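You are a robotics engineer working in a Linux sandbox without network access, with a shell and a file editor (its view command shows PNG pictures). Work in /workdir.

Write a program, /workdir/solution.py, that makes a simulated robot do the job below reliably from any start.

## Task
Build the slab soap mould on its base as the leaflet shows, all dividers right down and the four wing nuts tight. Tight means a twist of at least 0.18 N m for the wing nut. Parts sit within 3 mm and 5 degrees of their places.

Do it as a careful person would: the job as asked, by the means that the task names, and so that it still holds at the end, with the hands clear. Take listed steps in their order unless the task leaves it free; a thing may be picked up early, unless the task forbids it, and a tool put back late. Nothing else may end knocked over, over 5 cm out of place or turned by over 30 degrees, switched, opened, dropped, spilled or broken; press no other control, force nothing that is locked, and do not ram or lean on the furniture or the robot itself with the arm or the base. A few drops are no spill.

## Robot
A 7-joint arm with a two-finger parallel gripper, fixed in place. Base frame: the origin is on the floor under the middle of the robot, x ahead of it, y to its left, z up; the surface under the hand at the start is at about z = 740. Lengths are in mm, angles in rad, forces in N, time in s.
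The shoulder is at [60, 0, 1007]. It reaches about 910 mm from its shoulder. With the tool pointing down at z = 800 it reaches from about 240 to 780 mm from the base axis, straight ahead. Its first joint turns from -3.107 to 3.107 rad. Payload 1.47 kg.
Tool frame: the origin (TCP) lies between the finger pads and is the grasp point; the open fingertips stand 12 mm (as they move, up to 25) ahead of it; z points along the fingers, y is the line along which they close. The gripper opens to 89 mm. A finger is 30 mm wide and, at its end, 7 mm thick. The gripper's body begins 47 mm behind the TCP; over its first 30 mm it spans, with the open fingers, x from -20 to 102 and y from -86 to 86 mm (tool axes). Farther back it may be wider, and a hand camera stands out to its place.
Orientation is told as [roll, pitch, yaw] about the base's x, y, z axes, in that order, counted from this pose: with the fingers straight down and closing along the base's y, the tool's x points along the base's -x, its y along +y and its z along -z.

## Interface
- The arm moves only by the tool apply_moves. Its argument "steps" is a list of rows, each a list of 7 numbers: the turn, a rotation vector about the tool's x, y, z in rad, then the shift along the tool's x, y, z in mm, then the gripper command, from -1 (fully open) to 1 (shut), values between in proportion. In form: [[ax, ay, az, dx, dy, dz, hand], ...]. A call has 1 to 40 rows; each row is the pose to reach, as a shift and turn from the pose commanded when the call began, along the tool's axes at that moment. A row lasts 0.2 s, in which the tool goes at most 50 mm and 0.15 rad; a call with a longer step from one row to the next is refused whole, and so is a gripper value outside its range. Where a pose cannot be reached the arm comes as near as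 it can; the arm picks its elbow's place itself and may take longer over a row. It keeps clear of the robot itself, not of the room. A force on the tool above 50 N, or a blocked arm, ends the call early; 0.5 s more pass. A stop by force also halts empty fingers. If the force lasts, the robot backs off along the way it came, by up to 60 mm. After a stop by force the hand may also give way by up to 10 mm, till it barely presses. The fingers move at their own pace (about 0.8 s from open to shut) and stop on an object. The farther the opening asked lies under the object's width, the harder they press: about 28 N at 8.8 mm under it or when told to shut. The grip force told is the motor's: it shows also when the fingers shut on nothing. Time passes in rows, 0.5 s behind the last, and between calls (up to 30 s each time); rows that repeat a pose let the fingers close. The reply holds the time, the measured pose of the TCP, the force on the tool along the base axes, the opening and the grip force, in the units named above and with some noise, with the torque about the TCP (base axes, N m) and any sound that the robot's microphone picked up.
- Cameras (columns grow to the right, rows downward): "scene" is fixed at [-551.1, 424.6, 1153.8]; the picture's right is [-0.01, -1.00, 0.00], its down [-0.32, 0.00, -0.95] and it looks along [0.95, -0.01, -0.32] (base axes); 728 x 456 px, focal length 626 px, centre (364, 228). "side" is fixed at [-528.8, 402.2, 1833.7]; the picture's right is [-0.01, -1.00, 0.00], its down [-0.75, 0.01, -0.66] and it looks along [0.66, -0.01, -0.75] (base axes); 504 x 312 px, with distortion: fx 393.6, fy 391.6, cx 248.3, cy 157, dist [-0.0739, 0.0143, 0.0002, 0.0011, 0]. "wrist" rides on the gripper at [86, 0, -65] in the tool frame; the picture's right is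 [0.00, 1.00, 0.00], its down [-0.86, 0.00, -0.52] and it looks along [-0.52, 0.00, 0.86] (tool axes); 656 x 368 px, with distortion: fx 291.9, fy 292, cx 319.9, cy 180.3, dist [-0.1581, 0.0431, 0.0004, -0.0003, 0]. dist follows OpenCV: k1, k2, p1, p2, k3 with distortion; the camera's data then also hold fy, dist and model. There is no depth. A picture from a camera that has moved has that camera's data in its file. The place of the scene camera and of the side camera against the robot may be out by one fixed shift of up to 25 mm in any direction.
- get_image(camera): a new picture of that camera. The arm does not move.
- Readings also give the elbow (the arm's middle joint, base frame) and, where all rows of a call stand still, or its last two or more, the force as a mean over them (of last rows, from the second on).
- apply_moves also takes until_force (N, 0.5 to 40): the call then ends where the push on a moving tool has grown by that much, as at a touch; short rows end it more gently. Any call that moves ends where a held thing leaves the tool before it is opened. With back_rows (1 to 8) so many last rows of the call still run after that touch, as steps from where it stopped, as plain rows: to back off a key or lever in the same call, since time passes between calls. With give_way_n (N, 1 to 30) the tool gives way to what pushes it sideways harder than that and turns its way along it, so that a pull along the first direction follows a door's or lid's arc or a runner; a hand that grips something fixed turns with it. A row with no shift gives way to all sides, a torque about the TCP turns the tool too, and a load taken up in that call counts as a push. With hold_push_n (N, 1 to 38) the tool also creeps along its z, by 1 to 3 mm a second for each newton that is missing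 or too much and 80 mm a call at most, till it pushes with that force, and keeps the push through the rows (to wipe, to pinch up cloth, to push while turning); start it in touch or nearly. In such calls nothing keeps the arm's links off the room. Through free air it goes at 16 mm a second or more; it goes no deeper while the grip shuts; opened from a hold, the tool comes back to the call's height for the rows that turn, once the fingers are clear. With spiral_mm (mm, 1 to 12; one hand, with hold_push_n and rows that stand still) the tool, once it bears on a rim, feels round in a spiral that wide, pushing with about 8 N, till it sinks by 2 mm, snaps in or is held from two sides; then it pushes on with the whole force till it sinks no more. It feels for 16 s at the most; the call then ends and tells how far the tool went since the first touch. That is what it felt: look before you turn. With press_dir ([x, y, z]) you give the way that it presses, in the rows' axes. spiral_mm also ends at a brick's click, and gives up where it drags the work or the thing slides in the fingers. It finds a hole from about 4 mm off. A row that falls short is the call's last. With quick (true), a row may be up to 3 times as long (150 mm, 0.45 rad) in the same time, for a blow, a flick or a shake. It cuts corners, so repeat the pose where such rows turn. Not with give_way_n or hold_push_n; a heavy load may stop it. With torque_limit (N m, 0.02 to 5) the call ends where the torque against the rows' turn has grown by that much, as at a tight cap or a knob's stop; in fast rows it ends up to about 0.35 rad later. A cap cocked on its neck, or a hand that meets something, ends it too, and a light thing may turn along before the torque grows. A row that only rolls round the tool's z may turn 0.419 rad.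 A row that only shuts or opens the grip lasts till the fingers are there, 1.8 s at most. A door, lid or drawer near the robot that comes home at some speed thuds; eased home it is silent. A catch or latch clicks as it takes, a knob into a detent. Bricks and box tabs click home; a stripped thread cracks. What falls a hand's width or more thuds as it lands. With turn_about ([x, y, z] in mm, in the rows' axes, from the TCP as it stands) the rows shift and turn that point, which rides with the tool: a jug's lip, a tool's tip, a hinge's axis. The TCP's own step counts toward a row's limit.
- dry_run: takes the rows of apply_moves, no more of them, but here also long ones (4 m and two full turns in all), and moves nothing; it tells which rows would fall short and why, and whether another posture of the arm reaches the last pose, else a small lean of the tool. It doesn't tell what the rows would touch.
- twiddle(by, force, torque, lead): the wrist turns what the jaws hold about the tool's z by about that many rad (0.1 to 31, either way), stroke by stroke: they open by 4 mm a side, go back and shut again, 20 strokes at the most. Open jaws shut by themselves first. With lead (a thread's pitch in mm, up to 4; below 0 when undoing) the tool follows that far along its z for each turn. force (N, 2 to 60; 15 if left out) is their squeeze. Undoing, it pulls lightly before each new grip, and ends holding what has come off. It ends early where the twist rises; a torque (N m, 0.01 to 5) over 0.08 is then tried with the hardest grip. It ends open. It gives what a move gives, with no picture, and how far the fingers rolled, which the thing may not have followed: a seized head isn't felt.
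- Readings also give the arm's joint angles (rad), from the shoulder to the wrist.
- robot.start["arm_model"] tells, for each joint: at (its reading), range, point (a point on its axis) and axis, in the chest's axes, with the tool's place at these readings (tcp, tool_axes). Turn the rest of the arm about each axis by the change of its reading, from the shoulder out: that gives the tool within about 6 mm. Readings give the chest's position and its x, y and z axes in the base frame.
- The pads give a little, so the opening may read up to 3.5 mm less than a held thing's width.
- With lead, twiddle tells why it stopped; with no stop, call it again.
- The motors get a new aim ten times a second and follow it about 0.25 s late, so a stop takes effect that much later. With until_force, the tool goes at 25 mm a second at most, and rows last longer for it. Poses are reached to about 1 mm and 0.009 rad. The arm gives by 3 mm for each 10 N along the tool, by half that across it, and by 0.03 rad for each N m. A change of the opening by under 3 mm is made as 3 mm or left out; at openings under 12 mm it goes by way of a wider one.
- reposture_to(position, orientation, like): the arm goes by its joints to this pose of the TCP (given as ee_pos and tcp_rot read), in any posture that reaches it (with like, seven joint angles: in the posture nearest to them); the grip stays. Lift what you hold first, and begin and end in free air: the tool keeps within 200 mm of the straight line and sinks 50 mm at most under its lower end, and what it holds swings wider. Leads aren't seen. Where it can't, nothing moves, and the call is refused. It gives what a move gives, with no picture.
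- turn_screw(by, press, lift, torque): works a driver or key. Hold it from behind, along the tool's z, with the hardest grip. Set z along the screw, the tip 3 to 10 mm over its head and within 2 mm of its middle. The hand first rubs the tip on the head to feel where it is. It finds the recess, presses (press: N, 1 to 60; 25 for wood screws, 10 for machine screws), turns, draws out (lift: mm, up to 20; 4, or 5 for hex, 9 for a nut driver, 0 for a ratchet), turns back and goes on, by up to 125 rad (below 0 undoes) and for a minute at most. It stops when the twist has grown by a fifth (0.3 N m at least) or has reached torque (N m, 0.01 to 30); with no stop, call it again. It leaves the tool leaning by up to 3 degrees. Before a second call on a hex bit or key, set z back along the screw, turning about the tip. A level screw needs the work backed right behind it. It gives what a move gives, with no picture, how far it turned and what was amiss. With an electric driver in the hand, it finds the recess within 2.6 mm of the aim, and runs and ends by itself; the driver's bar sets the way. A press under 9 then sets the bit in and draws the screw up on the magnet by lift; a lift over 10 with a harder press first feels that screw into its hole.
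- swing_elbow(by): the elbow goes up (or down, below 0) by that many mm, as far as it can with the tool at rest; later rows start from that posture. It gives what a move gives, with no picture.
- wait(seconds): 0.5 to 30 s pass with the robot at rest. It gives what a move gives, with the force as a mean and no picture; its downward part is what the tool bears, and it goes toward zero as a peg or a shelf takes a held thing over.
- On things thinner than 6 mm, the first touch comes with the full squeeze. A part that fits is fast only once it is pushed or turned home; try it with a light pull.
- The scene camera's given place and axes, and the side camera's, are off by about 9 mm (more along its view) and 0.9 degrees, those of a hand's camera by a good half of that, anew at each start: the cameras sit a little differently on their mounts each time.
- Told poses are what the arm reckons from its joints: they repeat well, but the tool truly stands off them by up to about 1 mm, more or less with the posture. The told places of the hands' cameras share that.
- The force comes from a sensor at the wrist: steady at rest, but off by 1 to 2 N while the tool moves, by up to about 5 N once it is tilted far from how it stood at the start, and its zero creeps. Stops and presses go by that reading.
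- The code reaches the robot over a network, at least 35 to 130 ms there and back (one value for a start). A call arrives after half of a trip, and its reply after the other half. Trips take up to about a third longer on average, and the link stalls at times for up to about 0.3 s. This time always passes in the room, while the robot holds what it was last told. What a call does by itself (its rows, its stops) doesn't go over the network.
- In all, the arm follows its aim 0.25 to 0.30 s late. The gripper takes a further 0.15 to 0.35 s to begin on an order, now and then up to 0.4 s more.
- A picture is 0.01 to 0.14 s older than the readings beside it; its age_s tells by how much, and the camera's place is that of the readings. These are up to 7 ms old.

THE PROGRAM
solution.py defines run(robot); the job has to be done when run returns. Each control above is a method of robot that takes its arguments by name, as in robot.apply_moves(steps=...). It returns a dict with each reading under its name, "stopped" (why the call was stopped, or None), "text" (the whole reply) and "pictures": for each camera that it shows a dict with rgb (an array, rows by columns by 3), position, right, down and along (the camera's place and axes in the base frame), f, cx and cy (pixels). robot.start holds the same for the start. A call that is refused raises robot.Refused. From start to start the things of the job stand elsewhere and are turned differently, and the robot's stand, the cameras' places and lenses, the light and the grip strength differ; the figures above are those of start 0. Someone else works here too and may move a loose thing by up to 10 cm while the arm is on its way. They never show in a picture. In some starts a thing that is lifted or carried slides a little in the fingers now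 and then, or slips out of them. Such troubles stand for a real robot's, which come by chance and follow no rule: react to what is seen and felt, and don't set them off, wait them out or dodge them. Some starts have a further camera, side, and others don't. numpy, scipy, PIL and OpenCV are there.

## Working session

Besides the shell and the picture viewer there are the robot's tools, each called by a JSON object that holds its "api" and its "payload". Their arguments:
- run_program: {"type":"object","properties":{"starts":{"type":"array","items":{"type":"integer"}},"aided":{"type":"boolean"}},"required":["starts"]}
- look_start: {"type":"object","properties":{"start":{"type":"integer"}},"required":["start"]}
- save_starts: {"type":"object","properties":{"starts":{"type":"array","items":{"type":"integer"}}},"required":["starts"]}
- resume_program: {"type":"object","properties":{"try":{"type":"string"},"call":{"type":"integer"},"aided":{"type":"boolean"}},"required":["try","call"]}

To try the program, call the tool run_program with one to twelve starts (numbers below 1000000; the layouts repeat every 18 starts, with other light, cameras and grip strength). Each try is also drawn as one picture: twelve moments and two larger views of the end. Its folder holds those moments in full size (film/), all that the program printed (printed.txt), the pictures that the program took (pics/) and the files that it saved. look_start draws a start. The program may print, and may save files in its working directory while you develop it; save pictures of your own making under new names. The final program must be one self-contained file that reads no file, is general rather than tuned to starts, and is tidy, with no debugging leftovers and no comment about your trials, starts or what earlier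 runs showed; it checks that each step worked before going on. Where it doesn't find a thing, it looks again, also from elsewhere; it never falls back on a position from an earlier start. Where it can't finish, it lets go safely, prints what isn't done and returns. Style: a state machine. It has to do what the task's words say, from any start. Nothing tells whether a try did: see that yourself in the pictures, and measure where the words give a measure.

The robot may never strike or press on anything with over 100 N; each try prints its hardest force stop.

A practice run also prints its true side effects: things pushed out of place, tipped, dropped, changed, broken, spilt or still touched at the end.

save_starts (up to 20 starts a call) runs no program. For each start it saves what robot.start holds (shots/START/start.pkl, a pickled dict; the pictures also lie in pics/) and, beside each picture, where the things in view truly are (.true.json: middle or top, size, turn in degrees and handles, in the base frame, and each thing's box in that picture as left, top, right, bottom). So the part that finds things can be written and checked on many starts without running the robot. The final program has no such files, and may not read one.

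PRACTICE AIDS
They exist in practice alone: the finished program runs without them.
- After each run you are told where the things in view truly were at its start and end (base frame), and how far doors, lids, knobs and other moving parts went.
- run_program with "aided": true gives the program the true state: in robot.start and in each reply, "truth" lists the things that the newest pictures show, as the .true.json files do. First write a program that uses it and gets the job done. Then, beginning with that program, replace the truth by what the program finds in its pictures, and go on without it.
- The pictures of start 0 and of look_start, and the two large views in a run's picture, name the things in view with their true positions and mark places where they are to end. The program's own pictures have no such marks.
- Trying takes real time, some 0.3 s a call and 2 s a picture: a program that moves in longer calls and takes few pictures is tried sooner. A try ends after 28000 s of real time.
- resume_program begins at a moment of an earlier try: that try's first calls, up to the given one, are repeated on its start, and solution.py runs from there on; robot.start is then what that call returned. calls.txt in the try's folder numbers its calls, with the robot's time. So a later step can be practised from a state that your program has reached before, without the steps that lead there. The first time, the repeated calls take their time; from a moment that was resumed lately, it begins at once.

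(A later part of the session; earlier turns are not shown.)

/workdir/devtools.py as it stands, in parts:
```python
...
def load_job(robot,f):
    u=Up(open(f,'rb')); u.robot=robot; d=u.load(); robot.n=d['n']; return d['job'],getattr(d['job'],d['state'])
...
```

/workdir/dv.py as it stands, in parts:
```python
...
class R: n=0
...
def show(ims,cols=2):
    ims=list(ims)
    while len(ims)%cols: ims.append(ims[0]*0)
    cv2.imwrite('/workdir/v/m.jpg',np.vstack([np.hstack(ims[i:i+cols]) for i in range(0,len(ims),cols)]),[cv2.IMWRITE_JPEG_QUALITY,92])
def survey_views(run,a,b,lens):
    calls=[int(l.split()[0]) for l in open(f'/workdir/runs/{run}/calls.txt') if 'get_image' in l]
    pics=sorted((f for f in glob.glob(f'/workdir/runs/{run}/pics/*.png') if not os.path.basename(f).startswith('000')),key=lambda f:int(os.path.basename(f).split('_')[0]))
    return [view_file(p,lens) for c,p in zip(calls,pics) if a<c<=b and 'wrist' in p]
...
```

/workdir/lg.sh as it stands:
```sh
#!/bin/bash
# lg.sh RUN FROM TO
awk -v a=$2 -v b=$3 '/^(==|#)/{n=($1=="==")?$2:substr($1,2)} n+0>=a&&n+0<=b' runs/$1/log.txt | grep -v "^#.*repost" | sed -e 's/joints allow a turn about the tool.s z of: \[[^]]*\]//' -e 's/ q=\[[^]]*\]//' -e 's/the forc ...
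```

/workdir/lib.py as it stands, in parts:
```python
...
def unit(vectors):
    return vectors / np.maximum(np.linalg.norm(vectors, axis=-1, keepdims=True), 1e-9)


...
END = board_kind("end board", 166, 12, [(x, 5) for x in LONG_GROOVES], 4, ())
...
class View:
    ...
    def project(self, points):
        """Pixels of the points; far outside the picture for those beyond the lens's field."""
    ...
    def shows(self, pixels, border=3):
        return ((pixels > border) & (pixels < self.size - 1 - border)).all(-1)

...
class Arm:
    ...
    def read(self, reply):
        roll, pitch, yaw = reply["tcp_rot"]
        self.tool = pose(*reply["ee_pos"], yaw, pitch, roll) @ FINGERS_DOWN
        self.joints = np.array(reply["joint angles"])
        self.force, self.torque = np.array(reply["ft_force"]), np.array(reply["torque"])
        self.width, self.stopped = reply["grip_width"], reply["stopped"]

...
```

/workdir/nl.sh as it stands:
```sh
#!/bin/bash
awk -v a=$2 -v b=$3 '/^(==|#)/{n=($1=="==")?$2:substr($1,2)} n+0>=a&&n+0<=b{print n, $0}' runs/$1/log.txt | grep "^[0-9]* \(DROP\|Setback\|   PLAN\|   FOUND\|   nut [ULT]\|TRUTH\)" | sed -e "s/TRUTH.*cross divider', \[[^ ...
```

{"api": "run_program", "payload": {"starts": [78,79,80,81,82,83,84,85,86,87,88,89], "aided": true}}

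```text
start 78: the program ran to its end; ended at 2218 s after 1268 calls; force stops 0; side effects: none; picture: runs/055_start78/film.png
truly, at the start (base frame, mm): mould base middle [456.0, 496.0, 791.0], turned -42.0 degrees; side board middle [270.0, 604.0, 765.0], turned -136.0 degrees; end board middle [188.0, 678.0, 765.0], turned -134.0 degrees; clamp bar middle [269.0, 404.0, 747.0], turned 51.0 degrees; side board middle [225.0, 624.0, 765.0], turned -133.0 degrees; end board middle [89.0, 644.0, 765.0], turned -142.0 degrees; clamp bar middle [454.0, 223.0, 747.0], turned 38.0 degrees; long divider middle [725.0, 226.0, 779.0], turned 56.0 degrees; long divider middle [752.0, 208.0, 779.0], turned 56.0 degrees; cross divider middle [619.0, 298.0, 779.0], turned 56.0 degrees; cross divider middle [646.0, 280.0, 779.0], turned 56.0 degrees; cross divider middle [672.0, 262.0, 779.0], turned 56.0 degrees; cross divider middle [699.0, 244.0, 779.0], turned 56.0 degrees; wing nut middle [522.0, 84.0, 748.0], turned -144.0 degrees; wing nut middle [624.0, 63.0, 750.0], turned 35.0 degrees; wing nut middle [589.0, 170.0, 750.0], turned 54.0 degrees
truly, at the end (base frame, mm): mould base middle [408.0, 441.0, 791.0], turned -41.0 degrees; side board middle [348.0, 373.0, 787.0], turned -41.0 degrees; end board middle [323.0, 517.0, 787.0], turned -131.0 degrees; clamp bar middle [308.0, 529.0, 819.0], turned 139.0 degrees; side board middle [468.0, 509.0, 787.0], turned 138.0 degrees; end board middle [494.0, 366.0, 787.0], turned 48.0 degrees; clamp bar middle [508.0, 352.0, 819.0], turned 138.0 degrees; long divider middle [427.0, 462.0, 795.0], turned 139.0 degrees; long divider middle [391.0, 421.0, 795.0], turned 139.0 degrees; cross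 divider middle [360.0, 486.0, 795.0], turned -132.0 degrees; cross divider middle [458.0, 398.0, 795.0], turned -131.0 degrees; cross divider middle [426.0, 427.0, 795.0], turned -131.0 degrees; cross divider middle [393.0, 457.0, 795.0], turned -132.0 degrees; wing nut middle [568.0, 419.0, 837.0], turned 100.0 degrees; wing nut middle [449.0, 285.0, 837.0], turned 99.0 degrees; wing nut middle [248.0, 462.0, 837.0], turned 126.0 degrees

start 79: the program ran to its end; ended at 2109 s after 1223 calls; force stops 0; side effects: none; picture: runs/055_start79/film.png
truly, at the start (base frame, mm): mould base middle [361.0, 523.0, 791.0], turned -35.0 degrees; side board middle [177.0, 636.0, 765.0], turned -135.0 degrees; end board middle [60.0, 684.0, 765.0], turned -138.0 degrees; clamp bar middle [188.0, 436.0, 747.0], turned 37.0 degrees; side board middle [83.0, 634.0, 765.0], turned -133.0 degrees; end board middle [27.0, 722.0, 765.0], turned -127.0 degrees; clamp bar middle [353.0, 264.0, 747.0], turned 37.0 degrees; long divider middle [625.0, 263.0, 779.0], turned 47.0 degrees; long divider middle [648.0, 241.0, 779.0], turned 47.0 degrees; cross divider middle [531.0, 351.0, 779.0], turned 47.0 degrees; cross divider middle [555.0, 329.0, 779.0], turned 47.0 degrees; cross divider middle [578.0, 307.0, 779.0], turned 47.0 degrees; cross divider middle [601.0, 285.0, 779.0], turned 47.0 degrees; wing nut middle [426.0, 128.0, 750.0], turned 0.0 degrees; wing nut middle [471.0, 69.0, 748.0], turned -38.0 degrees; wing nut middle [498.0, 188.0, 750.0], turned 66.0 degrees
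truly, at the end (base frame, mm): mould base middle [336.0, 486.0, 791.0], turned -35.0 degrees; side board middle [285.0, 412.0, 787.0], turned -35.0 degrees; end board middle [430.0, 421.0, 787.0], turned 55.0 degrees; clamp bar middle [446.0, 410.0, 819.0], turned 145.0 degrees; side board middle [388.0, 560.0, 787.0], turned 145.0 degrees; end board middle [242.0, 551.0, 787.0], turned -125.0 degrees; clamp bar middle [226.0, 562.0, 819.0], turned 146.0 degrees; long divider middle [321.0, 464.0, 795.0], turned 145.0 degrees; long divider middle [352.0, 509.0, 795.0], turned 145.0 degrees; cross divider middle [283.0, 524.0, 795.0], turned -125.0 degrees; cross divider middle [319.0, 499.0, 795.0], turned -125.0 degrees; cross divider middle [355.0, 475.0, 795.0], turned -125.0 degrees; cross divider middle [391.0, 449.0, 795.0], turned -125.0 degrees; wing nut middle [394.0, 336.0, 837.0], turned -72.0 degrees; wing nut middle [400.0, 364.0, 832.0], turned -22.0 degrees; wing nut middle [174.0, 489.0, 837.0], turned 136.0 degrees

start 80: the program ran to its end; ended at 2293 s after 1310 calls; force stops 0; side effects: none; picture: runs/055_start80/film.png
truly, at the start (base frame, mm): mould base middle [363.0, 505.0, 791.0], turned -47.0 degrees; side board middle [186.0, 616.0, 765.0], turned 42.0 degrees; end board middle [135.0, 745.0, 765.0], turned -136.0 degrees; clamp bar middle [213.0, 429.0, 747.0], turned 42.0 degrees; side board middle [173.0, 689.0, 765.0], turned -130.0 degrees; end board middle [149.0, 821.0, 765.0], turned -126.0 degrees; clamp bar middle [374.0, 242.0, 747.0], turned 45.0 degrees; long divider middle [614.0, 298.0, 779.0], turned 45.0 degrees; long divider middle [636.0, 276.0, 779.0], turned 45.0 degrees; cross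 divider middle [523.0, 389.0, 779.0], turned 45.0 degrees; cross divider middle [546.0, 366.0, 779.0], turned 45.0 degrees; cross divider middle [569.0, 344.0, 779.0], turned 45.0 degrees; cross divider middle [591.0, 321.0, 779.0], turned 45.0 degrees; wing nut middle [448.0, 279.0, 748.0], turned 84.0 degrees; wing nut middle [587.0, 181.0, 750.0], turned 42.0 degrees; wing nut middle [517.0, 175.0, 750.0], turned 26.0 degrees
truly, at the end (base frame, mm): mould base middle [325.0, 470.0, 791.0], turned -48.0 degrees; side board middle [259.0, 410.0, 787.0], turned -48.0 degrees; end board middle [402.0, 386.0, 787.0], turned 42.0 degrees; clamp bar middle [235.0, 569.0, 819.0], turned 132.0 degrees; side board middle [391.0, 531.0, 787.0], turned 132.0 degrees; end board middle [248.0, 554.0, 787.0], turned -137.0 degrees; clamp bar middle [414.0, 371.0, 819.0], turned 132.0 degrees; long divider middle [305.0, 452.0, 795.0], turned 132.0 degrees; long divider middle [345.0, 489.0, 795.0], turned 132.0 degrees; cross divider middle [310.0, 487.0, 795.0], turned -138.0 degrees; cross divider middle [340.0, 454.0, 795.0], turned 42.0 degrees; cross divider middle [370.0, 422.0, 795.0], turned -138.0 degrees; cross divider middle [281.0, 519.0, 795.0], turned -138.0 degrees; wing nut middle [391.0, 414.0, 772.0], turned 97.0 degrees; wing nut middle [349.0, 310.0, 837.0], turned -74.0 degrees; wing nut middle [168.0, 508.0, 837.0], turned -47.0 degrees

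start 81: the program ran to its end; ended at 2458 s after 1350 calls; force stops 0; side effects: none; picture: runs/055_start81/film.png
truly, at the start (base frame, mm): mould base middle [395.0, 406.0, 791.0], turned -42.0 degrees; side board middle [242.0, 528.0, 765.0], turned -137.0 degrees; end board middle [155.0, 604.0, 765.0], turned -140.0 degrees; clamp bar middle [221.0, 313.0, 747.0], turned -135.0 degrees; side board middle [225.0, 598.0, 765.0], turned -133.0 degrees; end board middle [125.0, 685.0, 765.0], turned -135.0 degrees; clamp bar middle [360.0, 104.0, 747.0], turned 45.0 degrees; long divider middle [659.0, 175.0, 779.0], turned 23.0 degrees; long divider middle [671.0, 145.0, 779.0], turned 23.0 degrees; cross divider middle [608.0, 292.0, 779.0], turned 23.0 degrees; cross divider middle [620.0, 263.0, 779.0], turned 23.0 degrees; cross divider middle [633.0, 234.0, 779.0], turned 23.0 degrees; cross divider middle [646.0, 204.0, 779.0], turned 23.0 degrees; wing nut middle [469.0, 1.0, 750.0], turned 18.0 degrees; wing nut middle [511.0, -47.0, 750.0], turned 6.0 degrees; wing nut middle [424.0, 147.0, 748.0], turned -94.0 degrees
truly, at the end (base frame, mm): mould base middle [395.0, 406.0, 791.0], turned -42.0 degrees; side board middle [335.0, 339.0, 787.0], turned -42.0 degrees; end board middle [481.0, 331.0, 787.0], turned 49.0 degrees; clamp bar middle [295.0, 495.0, 819.0], turned -42.0 degrees; side board middle [455.0, 474.0, 787.0], turned 138.0 degrees; end board middle [310.0, 483.0, 787.0], turned -132.0 degrees; clamp bar middle [496.0, 318.0, 819.0], turned 138.0 degrees; long divider middle [378.0, 386.0, 795.0], turned -42.0 degrees; long divider middle [413.0, 427.0, 795.0], turned -42.0 degrees; cross divider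 middle [347.0, 451.0, 795.0], turned 48.0 degrees; cross divider middle [379.0, 421.0, 795.0], turned 48.0 degrees; cross divider middle [444.0, 363.0, 795.0], turned 48.0 degrees; cross divider middle [412.0, 392.0, 795.0], turned 48.0 degrees; wing nut middle [436.0, 250.0, 837.0], turned -86.0 degrees; wing nut middle [235.0, 427.0, 837.0], turned -51.0 degrees; wing nut middle [354.0, 562.0, 837.0], turned -59.0 degrees

start 82: the program ran to its end; ended at 1966 s after 1071 calls; force stops 0; side effects: none; picture: runs/055_start82/film.png
truly, at the start (base frame, mm): mould base middle [570.0, 157.0, 791.0], turned -86.0 degrees; side board middle [488.0, 378.0, 765.0], turned 178.0 degrees; end board middle [433.0, 489.0, 765.0], turned 179.0 degrees; clamp bar middle [376.0, 206.0, 747.0], turned 11.0 degrees; side board middle [521.0, 443.0, 765.0], turned -180.0 degrees; end board middle [607.0, 541.0, 765.0], turned -180.0 degrees; clamp bar middle [352.0, -35.0, 747.0], turned -3.0 degrees; long divider middle [586.0, -181.0, 779.0], turned 12.0 degrees; long divider middle [593.0, -212.0, 779.0], turned 12.0 degrees; cross divider middle [561.0, -55.0, 779.0], turned 12.0 degrees; cross divider middle [567.0, -87.0, 779.0], turned 12.0 degrees; cross divider middle [573.0, -118.0, 779.0], turned 12.0 degrees; cross divider middle [580.0, -149.0, 779.0], turned 12.0 degrees; wing nut middle [338.0, -189.0, 750.0], turned -35.0 degrees; wing nut middle [333.0, -258.0, 748.0], turned 156.0 degrees; wing nut middle [439.0, -109.0, 750.0], turned -6.0 degrees
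truly, at the end (base frame, mm): mould base middle [569.0, 156.0, 791.0], turned -86.0 degrees; side board middle [479.0, 150.0, 787.0], turned -86.0 degrees; end board middle [577.0, 42.0, 787.0], turned 4.0 degrees; clamp bar middle [578.0, 23.0, 819.0], turned 94.0 degrees; side board middle [659.0, 163.0, 787.0], turned 94.0 degrees; end board middle [561.0, 270.0, 787.0], turned -176.0 degrees; clamp bar middle [560.0, 290.0, 819.0], turned 94.0 degrees; long divider middle [597.0, 159.0, 795.0], turned 94.0 degrees; long divider middle [543.0, 155.0, 795.0], turned 94.0 degrees; cross divider middle [565.0, 223.0, 795.0], turned -176.0 degrees; cross divider middle [574.0, 91.0, 795.0], turned -176.0 degrees; cross divider middle [572.0, 135.0, 795.0], turned -176.0 degrees; cross divider middle [569.0, 179.0, 795.0], turned -176.0 degrees; wing nut middle [488.0, 17.0, 837.0], turned 59.0 degrees; wing nut middle [668.0, 29.0, 837.0], turned 61.0 degrees; wing nut middle [649.0, 296.0, 837.0], turned -94.0 degrees

start 83: the program ran to its end; ended at 1979 s after 1095 calls; force stops 0; side effects: none; picture: runs/055_start83/film.png
truly, at the start (base frame, mm): mould base middle [390.0, 487.0, 791.0], turned -43.0 degrees; side board middle [229.0, 623.0, 765.0], turned -137.0 degrees; end board middle [174.0, 715.0, 765.0], turned -128.0 degrees; clamp bar middle [247.0, 406.0, 747.0], turned 44.0 degrees; side board middle [129.0, 599.0, 765.0], turned -134.0 degrees; end board middle [123.0, 756.0, 765.0], turned -133.0 degrees; clamp bar middle [379.0, 191.0, 747.0], turned 51.0 degrees; long divider middle [645.0, 249.0, 779.0], turned 45.0 degrees; long divider middle [668.0, 226.0, 779.0], turned 45.0 degrees; cross divider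 middle [555.0, 339.0, 779.0], turned 45.0 degrees; cross divider middle [577.0, 317.0, 779.0], turned 45.0 degrees; cross divider middle [600.0, 294.0, 779.0], turned 45.0 degrees; cross divider middle [623.0, 271.0, 779.0], turned 45.0 degrees; wing nut middle [489.0, 200.0, 750.0], turned 43.0 degrees; wing nut middle [531.0, 73.0, 748.0], turned 19.0 degrees; wing nut middle [469.0, 257.0, 750.0], turned 31.0 degrees
truly, at the end (base frame, mm): mould base middle [368.0, 461.0, 791.0], turned -43.0 degrees; side board middle [307.0, 395.0, 787.0], turned -43.0 degrees; end board middle [452.0, 384.0, 787.0], turned 48.0 degrees; clamp bar middle [270.0, 552.0, 819.0], turned 137.0 degrees; side board middle [429.0, 528.0, 787.0], turned 137.0 degrees; end board middle [284.0, 538.0, 787.0], turned -132.0 degrees; clamp bar middle [466.0, 371.0, 819.0], turned 137.0 degrees; long divider middle [387.0, 482.0, 795.0], turned 137.0 degrees; long divider middle [350.0, 442.0, 795.0], turned 137.0 degrees; cross divider middle [320.0, 507.0, 795.0], turned 47.0 degrees; cross divider middle [385.0, 447.0, 795.0], turned 48.0 degrees; cross divider middle [417.0, 417.0, 795.0], turned -132.0 degrees; cross divider middle [352.0, 477.0, 795.0], turned 47.0 degrees; wing nut middle [331.0, 618.0, 837.0], turned -53.0 degrees; wing nut middle [406.0, 304.0, 837.0], turned -79.0 degrees; wing nut middle [528.0, 436.0, 837.0], turned 101.0 degrees

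start 84: the program ran to its end; ended at 2029 s after 1144 calls; force stops 0; side effects: none; picture: runs/055_start84/film.png
truly, at the start (base frame, mm): mould base middle [453.0, 471.0, 791.0], turned -41.0 degrees; side board middle [259.0, 584.0, 765.0], turned -138.0 degrees; end board middle [250.0, 717.0, 765.0], turned -130.0 degrees; clamp bar middle [291.0, 385.0, 747.0], turned 54.0 degrees; side board middle [225.0, 617.0, 765.0], turned -135.0 degrees; end board middle [81.0, 645.0, 765.0], turned -140.0 degrees; clamp bar middle [447.0, 205.0, 747.0], turned 57.0 degrees; long divider middle [692.0, 232.0, 779.0], turned 32.0 degrees; long divider middle [709.0, 205.0, 779.0], turned 32.0 degrees; cross divider middle [625.0, 341.0, 779.0], turned 32.0 degrees; cross divider middle [641.0, 314.0, 779.0], turned 32.0 degrees; cross divider middle [658.0, 287.0, 779.0], turned 32.0 degrees; cross divider middle [675.0, 259.0, 779.0], turned 32.0 degrees; wing nut middle [555.0, 67.0, 750.0], turned 27.0 degrees; wing nut middle [586.0, 23.0, 748.0], turned -82.0 degrees; wing nut middle [552.0, 119.0, 750.0], turned 47.0 degrees
truly, at the end (base frame, mm): mould base middle [424.0, 438.0, 791.0], turned -41.0 degrees; side board middle [484.0, 506.0, 787.0], turned 139.0 degrees; end board middle [511.0, 363.0, 787.0], turned 49.0 degrees; clamp bar middle [525.0, 349.0, 819.0], turned 139.0 degrees; side board middle [365.0, 370.0, 787.0], turned -41.0 degrees; end board middle [339.0, 513.0, 787.0], turned -131.0 degrees; clamp bar middle [324.0, 526.0, 819.0], turned 139.0 degrees; long divider middle [407.0, 418.0, 795.0], turned -41.0 degrees; long divider middle [443.0, 459.0, 795.0], turned -41.0 degrees; cross divider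 middle [474.0, 395.0, 795.0], turned 49.0 degrees; cross divider middle [442.0, 424.0, 795.0], turned 49.0 degrees; cross divider middle [409.0, 453.0, 795.0], turned 49.0 degrees; cross divider middle [376.0, 482.0, 795.0], turned 49.0 degrees; wing nut middle [465.0, 282.0, 837.0], turned -85.0 degrees; wing nut middle [383.0, 594.0, 837.0], turned 119.0 degrees; wing nut middle [264.0, 459.0, 837.0], turned -58.0 degrees

start 85: the program ran to its end; ended at 2446 s after 1367 calls; force stops 0; side effects: none; picture: runs/055_start85/film.png
truly, at the start (base frame, mm): mould base middle [396.0, 560.0, 791.0], turned -48.0 degrees; side board middle [195.0, 642.0, 765.0], turned -134.0 degrees; end board middle [89.0, 705.0, 765.0], turned -136.0 degrees; clamp bar middle [213.0, 466.0, 747.0], turned 47.0 degrees; side board middle [180.0, 733.0, 765.0], turned -134.0 degrees; end board middle [104.0, 818.0, 765.0], turned -131.0 degrees; clamp bar middle [379.0, 267.0, 747.0], turned 49.0 degrees; long divider middle [692.0, 326.0, 779.0], turned 36.0 degrees; long divider middle [711.0, 300.0, 779.0], turned 36.0 degrees; cross divider middle [617.0, 430.0, 779.0], turned 36.0 degrees; cross divider middle [636.0, 404.0, 779.0], turned 36.0 degrees; cross divider middle [655.0, 378.0, 779.0], turned 36.0 degrees; cross divider middle [673.0, 352.0, 779.0], turned 36.0 degrees; wing nut middle [483.0, 290.0, 750.0], turned 6.0 degrees; wing nut middle [580.0, 178.0, 748.0], turned 178.0 degrees; wing nut middle [512.0, 187.0, 750.0], turned 38.0 degrees
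truly, at the end (base frame, mm): mould base middle [302.0, 476.0, 791.0], turned -49.0 degrees; side board middle [370.0, 536.0, 787.0], turned 131.0 degrees; end board middle [226.0, 562.0, 787.0], turned -139.0 degrees; clamp bar middle [214.0, 577.0, 819.0], turned 132.0 degrees; side board middle [234.0, 417.0, 787.0], turned -49.0 degrees; end board middle [378.0, 391.0, 787.0], turned 41.0 degrees; clamp bar middle [390.0, 376.0, 819.0], turned 131.0 degrees; long divider middle [282.0, 459.0, 795.0], turned -48.0 degrees; long divider middle [323.0, 495.0, 795.0], turned -48.0 degrees; cross divider middle [288.0, 494.0, 795.0], turned 41.0 degrees; cross divider middle [317.0, 461.0, 795.0], turned 41.0 degrees; cross divider middle [346.0, 428.0, 795.0], turned 42.0 degrees; cross divider middle [259.0, 526.0, 795.0], turned 41.0 degrees; wing nut middle [435.0, 391.0, 837.0], turned 3.0 degrees; wing nut middle [146.0, 518.0, 837.0], turned -47.0 degrees; wing nut middle [458.0, 435.0, 837.0], turned 107.0 degrees

start 86: the program ran to its end; ended at 2791 s after 1568 calls; force stops 0; side effects: none; picture: runs/055_start86/film.png
truly, at the start (base frame, mm): mould base middle [390.0, 493.0, 791.0], turned -40.0 degrees; side board middle [194.0, 576.0, 765.0], turned -135.0 degrees; end board middle [119.0, 662.0, 765.0], turned -135.0 degrees; clamp bar middle [219.0, 387.0, 747.0], turned 58.0 degrees; side board middle [240.0, 723.0, 765.0], turned 44.0 degrees; end board middle [169.0, 766.0, 765.0], turned -138.0 degrees; clamp bar middle [382.0, 226.0, 747.0], turned 49.0 degrees; long divider middle [629.0, 231.0, 779.0], turned 46.0 degrees; long divider middle [652.0, 209.0, 779.0], turned 46.0 degrees; cross divider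 middle [536.0, 320.0, 779.0], turned 46.0 degrees; cross divider middle [559.0, 298.0, 779.0], turned 46.0 degrees; cross divider middle [582.0, 275.0, 779.0], turned 46.0 degrees; cross divider middle [606.0, 253.0, 779.0], turned 46.0 degrees; wing nut middle [459.0, 94.0, 748.0], turned 89.0 degrees; wing nut middle [488.0, 26.0, 748.0], turned 72.0 degrees; wing nut middle [532.0, 72.0, 748.0], turned -10.0 degrees
truly, at the end (base frame, mm): mould base middle [367.0, 466.0, 791.0], turned -40.0 degrees; side board middle [309.0, 398.0, 787.0], turned -40.0 degrees; end board middle [281.0, 541.0, 787.0], turned -130.0 degrees; clamp bar middle [469.0, 380.0, 819.0], turned 140.0 degrees; side board middle [426.0, 535.0, 787.0], turned 140.0 degrees; end board middle [454.0, 392.0, 787.0], turned 50.0 degrees; clamp bar middle [265.0, 554.0, 819.0], turned 140.0 degrees; long divider middle [385.0, 488.0, 795.0], turned 139.0 degrees; long divider middle [350.0, 446.0, 795.0], turned 139.0 degrees; cross divider middle [351.0, 481.0, 795.0], turned -130.0 degrees; cross divider middle [385.0, 453.0, 795.0], turned -130.0 degrees; cross divider middle [318.0, 510.0, 795.0], turned -130.0 degrees; cross divider middle [418.0, 425.0, 795.0], turned -130.0 degrees; wing nut middle [527.0, 448.0, 837.0], turned -77.0 degrees; wing nut middle [207.0, 485.0, 837.0], turned 131.0 degrees; wing nut middle [411.0, 311.0, 837.0], turned -78.0 degrees

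start 87: the program ran to its end; ended at 2137 s after 1219 calls; force stops 0; side effects: none; picture: runs/055_start87/film.png
truly, at the start (base frame, mm): mould base middle [405.0, 418.0, 791.0], turned -45.0 degrees; side board middle [215.0, 586.0, 765.0], turned -138.0 degrees; end board middle [98.0, 562.0, 765.0], turned -133.0 degrees; clamp bar middle [232.0, 351.0, 747.0], turned 34.0 degrees; side board middle [105.0, 330.0, 765.0], turned -48.0 degrees; end board middle [54.0, 615.0, 765.0], turned -140.0 degrees; clamp bar middle [384.0, 175.0, 747.0], turned 65.0 degrees; long divider middle [656.0, 188.0, 779.0], turned 59.0 degrees; long divider middle [684.0, 172.0, 779.0], turned 59.0 degrees; cross divider middle [546.0, 254.0, 779.0], turned 59.0 degrees; cross divider middle [574.0, 237.0, 779.0], turned 59.0 degrees; cross divider middle [601.0, 221.0, 779.0], turned 59.0 degrees; cross divider middle [629.0, 205.0, 779.0], turned 59.0 degrees; wing nut middle [451.0, 17.0, 750.0], turned 25.0 degrees; wing nut middle [506.0, -34.0, 750.0], turned 31.0 degrees; wing nut middle [509.0, 48.0, 750.0], turned 63.0 degrees
truly, at the end (base frame, mm): mould base middle [405.0, 418.0, 791.0], turned -45.0 degrees; side board middle [469.0, 482.0, 787.0], turned 135.0 degrees; end board middle [486.0, 337.0, 787.0], turned 45.0 degrees; clamp bar middle [311.0, 513.0, 819.0], turned 135.0 degrees; side board middle [341.0, 354.0, 787.0], turned -45.0 degrees; end board middle [326.0, 499.0, 787.0], turned -135.0 degrees; clamp bar middle [500.0, 323.0, 819.0], turned 135.0 degrees; long divider middle [425.0, 437.0, 795.0], turned 135.0 degrees; long divider middle [387.0, 399.0, 795.0], turned 135.0 degrees; cross divider middle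 [359.0, 465.0, 795.0], turned -135.0 degrees; cross divider middle [390.0, 434.0, 795.0], turned -135.0 degrees; cross divider middle [452.0, 371.0, 795.0], turned -135.0 degrees; cross divider middle [421.0, 403.0, 795.0], turned -135.0 degrees; wing nut middle [374.0, 577.0, 837.0], turned 121.0 degrees; wing nut middle [247.0, 450.0, 837.0], turned -53.0 degrees; wing nut middle [436.0, 260.0, 837.0], turned -86.0 degrees

start 88: the program ran to its end; ended at 2647 s after 1441 calls; force stops 0; side effects: none; picture: runs/055_start88/film.png
truly, at the start (base frame, mm): mould base middle [391.0, 547.0, 791.0], turned -42.0 degrees; side board middle [175.0, 617.0, 765.0], turned -131.0 degrees; end board middle [70.0, 687.0, 765.0], turned -133.0 degrees; clamp bar middle [224.0, 447.0, 747.0], turned 52.0 degrees; side board middle [167.0, 691.0, 765.0], turned -133.0 degrees; end board middle [62.0, 768.0, 765.0], turned -134.0 degrees; clamp bar middle [363.0, 245.0, 747.0], turned 45.0 degrees; long divider middle [651.0, 320.0, 779.0], turned 49.0 degrees; long divider middle [675.0, 299.0, 779.0], turned 49.0 degrees; cross divider middle [554.0, 403.0, 779.0], turned 49.0 degrees; cross divider middle [578.0, 382.0, 779.0], turned 49.0 degrees; cross divider middle [603.0, 362.0, 779.0], turned 49.0 degrees; cross divider middle [627.0, 341.0, 779.0], turned 49.0 degrees; wing nut middle [458.0, 241.0, 748.0], turned -156.0 degrees; wing nut middle [529.0, 133.0, 750.0], turned 41.0 degrees; wing nut middle [412.0, 294.0, 750.0], turned 87.0 degrees
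truly, at the end (base frame, mm): mould base middle [318.0, 479.0, 791.0], turned -40.0 degrees; side board middle [376.0, 547.0, 787.0], turned 140.0 degrees; end board middle [404.0, 405.0, 787.0], turned 50.0 degrees; clamp bar middle [215.0, 566.0, 819.0], turned 139.0 degrees; side board middle [259.0, 410.0, 787.0], turned -40.0 degrees; end board middle [231.0, 553.0, 787.0], turned -131.0 degrees; clamp bar middle [419.0, 392.0, 819.0], turned 140.0 degrees; long divider middle [335.0, 500.0, 795.0], turned 140.0 degrees; long divider middle [300.0, 459.0, 795.0], turned 140.0 degrees; cross divider middle [268.0, 522.0, 795.0], turned -131.0 degrees; cross divider middle [335.0, 465.0, 795.0], turned -130.0 degrees; cross divider middle [301.0, 494.0, 795.0], turned -130.0 degrees; cross divider middle [368.0, 437.0, 795.0], turned -130.0 degrees; wing nut middle [274.0, 634.0, 837.0], turned -48.0 degrees; wing nut middle [157.0, 497.0, 837.0], turned 134.0 degrees; wing nut middle [361.0, 323.0, 837.0], turned -74.0 degrees

start 89: the program ran to its end; ended at 2145 s after 1185 calls; force stops 0; side effects: none; picture: runs/055_start89/film.png
truly, at the start (base frame, mm): mould base middle [373.0, 476.0, 791.0], turned 132.0 degrees; side board middle [207.0, 590.0, 765.0], turned -138.0 degrees; end board middle [119.0, 662.0, 765.0], turned -131.0 degrees; clamp bar middle [204.0, 379.0, 747.0], turned 58.0 degrees; side board middle [211.0, 686.0, 765.0], turned -132.0 degrees; end board middle [76.0, 691.0, 765.0], turned -131.0 degrees; clamp bar middle [370.0, 183.0, 747.0], turned 54.0 degrees; long divider middle [655.0, 263.0, 779.0], turned 36.0 degrees; long divider middle [674.0, 238.0, 779.0], turned 36.0 degrees; cross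 divider middle [579.0, 366.0, 779.0], turned 36.0 degrees; cross divider middle [598.0, 341.0, 779.0], turned 36.0 degrees; cross divider middle [617.0, 315.0, 779.0], turned 36.0 degrees; cross divider middle [636.0, 289.0, 779.0], turned 36.0 degrees; wing nut middle [564.0, 124.0, 750.0], turned 25.0 degrees; wing nut middle [507.0, 77.0, 750.0], turned 44.0 degrees; wing nut middle [480.0, 188.0, 750.0], turned 20.0 degrees
truly, at the end (base frame, mm): mould base middle [355.0, 458.0, 791.0], turned 132.0 degrees; side board middle [289.0, 397.0, 787.0], turned -48.0 degrees; end board middle [279.0, 543.0, 787.0], turned -138.0 degrees; clamp bar middle [445.0, 360.0, 819.0], turned 132.0 degrees; side board middle [422.0, 519.0, 787.0], turned 132.0 degrees; end board middle [433.0, 374.0, 787.0], turned 42.0 degrees; clamp bar middle [265.0, 558.0, 819.0], turned 132.0 degrees; long divider middle [336.0, 441.0, 795.0], turned -47.0 degrees; long divider middle [376.0, 477.0, 795.0], turned -48.0 degrees; cross divider middle [312.0, 508.0, 795.0], turned 42.0 degrees; cross divider middle [401.0, 411.0, 795.0], turned 43.0 degrees; cross divider middle [371.0, 443.0, 795.0], turned 42.0 degrees; cross divider middle [341.0, 475.0, 795.0], turned 42.0 degrees; wing nut middle [379.0, 298.0, 837.0], turned -78.0 degrees; wing nut middle [512.0, 419.0, 837.0], turned -79.0 degrees; wing nut middle [332.0, 618.0, 837.0], turned -59.0 degrees
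```

```bash
cd /workdir && cat > bs.sh <<'EOF'
#!/bin/bash
for d in runs/$1_*; do echo "--- ${d##*start}: $(grep -c ^DROP $d/log.txt) drops; $(tail -2 $d/log.txt | cut -c1-22 | tr '\n' ' ')"; awk '/^==/{n=$2} /^Setback|Error/{print n, $0}' $d/log.txt | sed -e 's/Setback in //' -e 's/the arm was stopped on its way//' | cut -c1-60 | awk '{k=$0; sub(/^[0-9]+ /,"",k); if(k==p)printf ",%s",$1; else printf "%s   %s",(NR>1?"\n":""),$0; p=k} END{if(NR)print ""}'; done
EOF
chmod +x bs.sh; ./bs.sh 055
```

```text
--- 78: 3 drops; TRUTH [('mould base',  END recover 
   456 sight_nut: the wing nut is not where it was
   1019 choose: no wing nut is to be seen,1072,1113,1165,1216,1267
--- 79: 4 drops; TRUTH [('mould base',  END recover 
   1027 choose: no wing nut is to be seen,1078,1120,1171,1222
--- 80: 4 drops; TRUTH [('mould base',  END recover 
   399 grasp: the fingers met something by the clamp bar
   841 carry:  (the held thing left the tool; the commanded pos
   1119 choose: no wing nut is to be seen,1170,1222,1274
   1309 choose: there is no way to bring a wing nut to its plac
--- 81: 4 drops; The mould is built. END None 
   245 align: the cross divider has slid too far in the fingers
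   1152 carry:  (the held thing left the tool; the commanded po
   1205 sight_nut: the wing nut is not where it was
--- 82: 4 drops; The mould is built. END None 
--- 83: 4 drops; The mould is built. END None 
--- 84: 4 drops; The mould is built. END None 
   403 grasp: the clamp bar has left the fingers
--- 85: 4 drops; TRUTH [('mould base',  END recover 
   139 carry:  (the held thing left the tool; the commanded pos
   344 align: the cross divider has slid too far in the fingers
   1120 choose: no wing nut is to be seen,1228,1280,1331
   1366 choose: there is no way to bring a wing nut to its plac
--- 86: 4 drops; The mould is built. END None 
   730 grasp: the fingers missed the wing nut
   1095 sight_nut: the wing nut is not where it was,1151
--- 87: 4 drops; The mould is built. END None 
   1013 sight_nut: the wing nut is not where it was
--- 88: 4 drops; The mould is built. END None 
   740 align: the mould is not where it was
   1227 grasp: the wing nut has left the fingers
--- 89: 4 drops; The mould is built. END None 
   731 choose: no wing nut is to be seen
   793 grasp: the fingers met something by the wing nut
```

```bash
cd /workdir && for a in "78 950 1020" "79 960 1028" "80 1050 1120" "85 1050 1121"; do set -- $a; echo "-- $1"; ./nl.sh 055_start$1 $2 $3 170 | grep "DROP\|TRUTH" | head -2; done; cat > q70.py <<'EOF'
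from dv import *
ims=[]
for run,b,p in (('78',1019,None),('79',1027,(400,364,832)),('80',1119,(391,414,772)),('85',1120,(435,391,837))):
    run='055_start'+run; job,_=load_job(R(),glob.glob(f'runs/{run}/job{b:04d}_*.pkl')[0])
    if p is None:
        l=[l for l in open(f'runs/{run}/log.txt') if l.startswith('DROP')][-1]; p=np.array(re.findall(r'-?\d+',l.split(' at ')[1])[:3],float); p[2]=790
    p=np.array(p,float); vs=[v for v in survey_views(run,b-48,b,job.arm.lens) if v.shows(v.project(p),20)]; vs.sort(key=lambda v:unit(p-v.eye)[2]); v=vs[0]
    ims.append(cv2.resize(cv2.getRectSubPix(v.rgb[...,::-1].copy(),(300,200),tuple(map(float,v.project(p)))),(600,400),interpolation=cv2.INTER_CUBIC))
show(ims,2)
EOF
python3 q70.py
```

```text
-- 78
1019 TRUTH, ([568, 419, 837], 100, 0), ([449, 285, 837], 99, 0), ([248, 462, 837], 126, 0)]
-- 79
973 DROP wing nut row 22 of 82 at [398. 347. 871.] from [434. 216. 740.]
975 TRUTH, ([394, 336, 837], -72, 0), ([400, 364, 832], -22, 129), ([174, 489, 837], 136, 0)]
-- 80
1081 DROP wing nut row 29 of 85 at [395. 419. 868.] from [440. 265. 740.]
1083 TRUTH, ([391, 414, 772], 97, 75), ([349, 310, 837], -74, 0), ([168, 508, 837], -47, 0)]
-- 85
1120 TRUTH, ([488, 290, 750], 14, 0), ([146, 518, 837], -47, 0), ([458, 435, 837], 107, 0)]Traceback (most recent call last):
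  File "/workdir/q70.py", line 7, in <module>
    p=np.array(p,float); vs=[v for v in survey_views(run,b-48,b,job.arm.lens) if v.shows(v.project(p),20)]; vs.sort(key=lambda v:unit(p-v.eye)[2]); v=vs[0]
                                                                                                                                                      ~~^^^
IndexError: list index out of range
```

View /workdir/v/m.jpg

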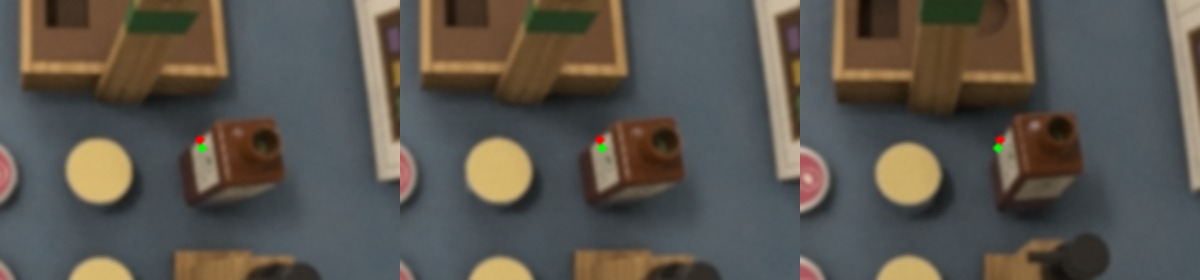

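```bash
cd /workdir && for s in 78 85; do echo "-- $s"; ./nl.sh 055_start$s 400 1240 170 | grep "DROP\|TRUTH\|FOUND" | tail -14 | head -11; done; grep -h ^DROP runs/05[45]*/log.txt | wc -l
```

```text
-- 78
675 TRUTH, ([522, 84, 748], -144, 90), ([624, 63, 750], 35, 0), ([485, 326, 837], 99, 0)]
721    FOUND [] {'wing': 0}
860 DROP wing nut row 27 of 56 at [541. 336. 852.] from [497. 222. 740.]
862 TRUTH, ([520, 348, 772], 104, 0), ([624, 63, 750], 35, 0), ([449, 284, 837], 99, 0)]
913    FOUND [] {'wing': -1}
1019 TRUTH, ([568, 419, 837], 100, 0), ([449, 285, 837], 99, 0), ([248, 462, 837], 126, 0)]
1070    FOUND [] {'wing': -1}
1072 TRUTH, ([568, 419, 837], 100, 0), ([449, 285, 837], 99, 0), ([248, 462, 837], 126, 0)]
1111    FOUND [] {'wing': -1}
1113 TRUTH, ([568, 419, 837], 100, 0), ([449, 285, 837], 99, 0), ([248, 462, 837], 126, 0)]
1163    FOUND [] {'wing': -1}
-- 85
571 TRUTH, ([483, 291, 750], 3, 0), ([580, 178, 748], 178, 90), ([461, 289, 747], -73, 90)]
615    FOUND [] {'wing': -1}
764 DROP wing nut row 18 of 92 at [423. 322. 840.] from [488. 230. 740.]
766 TRUTH, ([483, 291, 750], 3, 0), ([428, 326, 750], 132, 0), ([461, 289, 747], -73, 90)]
817    FOUND [] {'wing': -1}
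959 DROP wing nut row 8 of 51 at [434. 308. 800.] from [424. 261. 740.]
961 TRUTH, ([488, 290, 750], 14, 0), ([146, 518, 837], -47, 0), ([463, 279, 747], 127, 90)]
1011    FOUND [] {'wing': -1}
1120 TRUTH, ([488, 290, 750], 14, 0), ([146, 518, 837], -47, 0), ([458, 435, 837], 107, 0)]
1155    FOUND [] {'wing': 0}
1174 DROP wing nut row 24 of 90 at [429. 399. 865.] from [489. 289. 740.]
92
```

```bash
cd /workdir && cat > q71.py <<'EOF'
import glob,re,numpy as np
out=[];lifts={}
for f in sorted(glob.glob('runs/0[2-5]*/log.txt')):
    L=open(f).read().split('\n'); P=None
    for l in L:
        if l.startswith('== '):
            st=l.split()[2]; kind=' '.join(l.split()[3:5])
            if st=='grasp': P=None; 
            if st in('align','set_down') and P: lifts.setdefault(kind,[]).append(np.linalg.norm(np.diff([p for p,t in P],axis=0),axis=1).sum()); 
            if st not in('grasp','carry','align','set_down','enter','start_thread'): P=None
        m=re.match(r'#\d+ .* t=(\d+) .*p=\[([^\]]*)\].* w=([\d.-]+) ([\d.-]+)',l)
        if l.startswith('DROP'): P=None
        if m:
            p=np.array(m[2].split(','),float)
            if P is not None:
                P.append((p,int(m[1])))
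                if 'left the tool' in l:
                    out.append((kind,st,np.linalg.norm(np.diff([p for p,t in P],axis=0),axis=1).sum(),P[-1][1]-P[0][1])); P=None
            elif st=='grasp' and float(m[4])>15 and 'left' not in l: P=[(p,int(m[1]))]
print(len(out)); print(sorted((round(d),t,k[:4],s[:3]) for k,s,d,t in out)); print({k:(len(v),np.percentile(v,[10,50,90]).round()) for k,v in lifts.items()})
EOF
python3 q71.py | tr -d "'" | sed 's/, /,/g'
```

```text
52
[(23,1,wing,gra),(28,2,wing,car),(28,2,wing,gra),(30,1,wing,gra),(30,2,wing,car),(30,2,wing,gra),(30,2,wing,gra),(30,2,wing,gra),(48,1,clam,gra),(48,1,side,gra),(51,1,end ,gra),(53,1,wing,gra),(54,2,long,gra),(58,2,wing,car),(59,1,cros,gra),(60,2,cros,gra),(61,2,side,gra),(63,1,wing,gra),(63,2,wing,gra),(64,2,clam,gra),(64,2,clam,gra),(65,1,cros,gra),(65,2,clam,gra),(65,2,clam,gra),(65,2,side,gra),(65,2,wing,gra),(66,2,cros,gra),(66,3,wing,car),(69,8,wing,car),(81,5,wing,car),(85,4,wing,car),(99,3,wing,car),(105,4,wing,car),(111,6,wing,car),(116,4,long,car),(117,6,wing,car),(123,6,wing,set),(132,5,wing,car),(134,6,wing,car),(138,6,wing,car),(157,3,wing,car),(191,7,wing,car),(192,4,end ,car),(207,4,wing,car),(210,8,wing,car),(219,6,wing,car),(238,8,wing,car),(297,5,wing,car),(304,4,end ,car),(478,5,cros,car),(576,12,side,car),(896,16,cros,set)]
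{side board: (224,array([354.,411.,486.])),end board: (228,array([341.,537.,719.])),long divider: (234,array([498.,552.,687.])),cross divider: (454,array([392.,500.,657.])),clamp bar: (213,array([317.,409.,690.])),wing nut: (680,array([124.,329.,650.]))}
```

```bash
cd /workdir && ./lg.sh 055_start88 715 745 170 | grep -v "^TRUTH" | head -50; for a in "78 450 458" "81 1200 1210" "86 1090 1102" "86 1149 1156" "87 1005 1018"; do set -- $a; ./nl.sh 055_start$1 $2 $3 170 | grep "nut [ULT]\|TRUTH"; done
```

```text
   nut U [508.02 205.61] 8 0.81
== 720 choose wing nut t=1284 real=1213
== 720 approach wing nut t=1284 real=1214
#721 n=2  t=1286 p=[471.3, 187.1, 819.6] r=[0.003, 0.541, -2.712] F=[0.3, 0.4, -0.3] M=[-0.03, 0.04, -0.02] w=14.4 0.1 
   nut U [508.02 205.61] 8 0.65
== 726 grasp wing nut t=1293 real=1218
#727 n=2  t=1294 p=[508.2, 205.8, 813.5] r=[0.002, 0.0, 0.142] F=[0.8, 0.3, -0.4] M=[-0.04, 0.14, 0.01] w=14.4 0.1 
#728 n=8 {uf: 5} t=1297 p=[508.1, 205.9, 775.7] r=[0.002, 0.0, 0.142] F=[0.1, 0.2, -0.3] M=[-0.03, 0.02, 0.0] w=14.4 0.1 
#729 n=2  t=1298 p=[508.2, 205.8, 775.8] r=[0.002, -0.001, 0.142] F=[0.2, 0.2, -0.3] M=[-0.04, 0.02, 0.0] w=3.5 25.1 
#730 n=3  t=1299 p=[507.9, 205.9, 805.6] r=[0.002, -0.001, 0.142] F=[0.2, 0.1, -0.6] M=[-0.03, 0.04, -0.01] w=3.5 24.5 
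== 730 carry wing nut t=1299 real=1220
== 734 align wing nut t=1305 real=1224
   fit basex14 0.82 [0.82 0.21 -0.00 | -0 0 1]
   fit basex14 0.84 [0.00 -0.00 -0.00 | -0 0 0]
   HELD wing nut true-model [-1.7  0.3  0.4] tilt 0 0.3 
== 736 start_thread wing nut t=1306 real=1229
#737 n=7 {uf: 4} t=1309 p=[225.2, 566.6, 883.2] r=[-0.001, -0.003, -0.152] F=[0.2, 0.4, -0.8] M=[-0.05, 0.04, 0.0] w=3.5 24.5 
#738 n=12 {uf: 3} t=1311 p=[225.8, 566.4, 877.4] r=[-0.003, -0.003, -0.152] F=[1.0, -0.1, -0.4] M=[-0.04, 0.06, 0.0] w=3.5 24.8  stopped in row 7: TOUCH
#739 n=2 {'hold_push_n': 5, 'spiral_mm': 4, 'press_dir': [0.000995609560600598, -2.7045143775700456e-09, 0.9999995043806786]} t=1329 p=[224.7, 560.6, 870.1] r=[0.012, -0.
#740 n=8  t=1331 p=[224.2, 558.6, 908.4] r=[0.004, 0.003, -0.154] F=[2.0, 0.1, -14.0] M=[-0.11, 0.2, 0.0] w=3.5 24.6 
== 740 align wing nut t=1331 real=1267
   fit basex14 0.37 [-1.72 -7.22 -0.00 | -0 -0 7]
   fit basex14 0.37 [-0.01 -0.00 -0.00 | 0 -0 0]
Setback in align: the mould is not where it was
   HELD wing nut true-model [-1.1  1.1  2.4] tilt 6 0.3 SLID
== 742 recover wing nut t=1332 real=1271
== 744 carry wing nut t=1336 real=1273
1210    nut U [414.29  81.1 ] -21 0.00
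1097    nut U [510.52 364.44] 90 0.65
1099 TRUTH, ([550, 475, 837], -77, 0), ([229, 511, 837], 131, 0), ([433, 337, 837], -78, 0)]
1155    nut U [510.9  364.68] 89 0.66
1017    nut T [497.14 258.09] 151 0.61
```

```bash
cd /workdir && ls && wc -l src/*.py && cat build.py && cat src/00_head.py
```

```text
__pycache__
bs.sh
build.py
dev.py
devtools.py
dv.py
e1.py
e2.py
e3.py
e4.py
e5.py
e_.py
ed.py
fall
fallen.py
fl.sh
lg.sh
lib.py
lib_old.py
m1.py
m2.py
m3.py
m4.py
m5.py
m6.py
meas.py
mont.py
nl.sh
o.sh
o1.txt
o2.txt
ov.py
p.out
pics
pl.py
plan.py
q1.py
q10.py
q11.py
q12.py
q13.py
q14.py
q15.py
q16.py
q17.py
q18.py
q19.py
q2.py
q20.py
q21.py
q22.py
q23.py
q24.py
q25.py
q26.py
q3.py
q30.py
q31.py
q32.py
q33.py
q33b.py
q34.py
q35.py
q36.py
q37.py
q38.py
q39.py
q4.py
q40.py
q41.py
q42.py
q43.py
q44.py
q45.py
q46.py
q47.py
q48.py
q49.py
q5.py
q50.py
q51.py
q52.py
q53.py
q54.py
q55.py
q56.py
q57.py
q58.py
q59.py
q6.py
q60.py
q61.py
q62.py
q63.py
q64.py
q65.py
q66.py
q67.py
q68.py
q69.py
q7.py
q70.py
q71.py
q8.py
q9.py
reach.py
resume.txt
runs
sg.py
sheet.py
shots
showp.py
sm.py
solution.py
src
src_v1
src_v10
src_v2
src_v3
src_v4
src_v5
src_v6
src_v7
src_v8
src_v9
start0
t1.py
t2.py
t3.py
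t4.py
t5.py
t6.py
t7.py
t8.py
t9.py
tr.py
try_.py
tv.py
v
x1.npy
x_a.py
x_b.py
x_c.py
x_d.py
x_e.py
x_f.py
x_g.py
x_h.py
x_n.py
x_r.py
x_survey.py
    28 src/00_head.py
   125 src/10_geometry.py
   103 src/20_kinematics.py
   137 src/30_parts.py
   249 src/40_camera.py
   247 src/50_finding.py
   125 src/55_nuts.py
   205 src/57_fallen.py
   212 src/60_arm.py
   176 src/70_scene.py
   410 src/75_grasps.py
   546 src/80_job.py
  2563 total
import sys,glob
def source(): return ''.join(open(f).read() for f in sorted(glob.glob('/workdir/src/[0-9]*.py'))).rstrip()+'\n'
if __name__=='__main__':
    s=source(); open('/workdir/lib.py','w').write(s)
    if len(sys.argv)>1 and sys.argv[1]!='lib':
        if sys.argv[1]=='final': open('/workdir/solution.py','w').write(s)
        else: open('/workdir/solution.py','w').write(s+'\n\n'+open('/workdir/devtools.py').read()+'\n\n'+open(sys.argv[1]).read())
"""Builds the slab soap mould: boards, dividers, clamp bars and wing nuts.

Lengths are in mm and angles in rad. A pose is a 4 x 4 matrix in the robot's base frame.
A part's own frame has its origin in the middle of its underside, x along its length,
z up and, for the boards, the grooves on +y.
"""
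import heapq
import itertools
import math

import cv2
import numpy as np
from scipy import ndimage, optimize
from scipy.spatial.transform import Rotation

TABLE = 740.0
UP = np.array([0.0, 0.0, 1.0])


class Setback(Exception):
    """A step did not work; it may be tried again."""


def first_of(results):
    """The first of the results that is not None, or None."""
    return next((result for result in results if result is not None), None)
```

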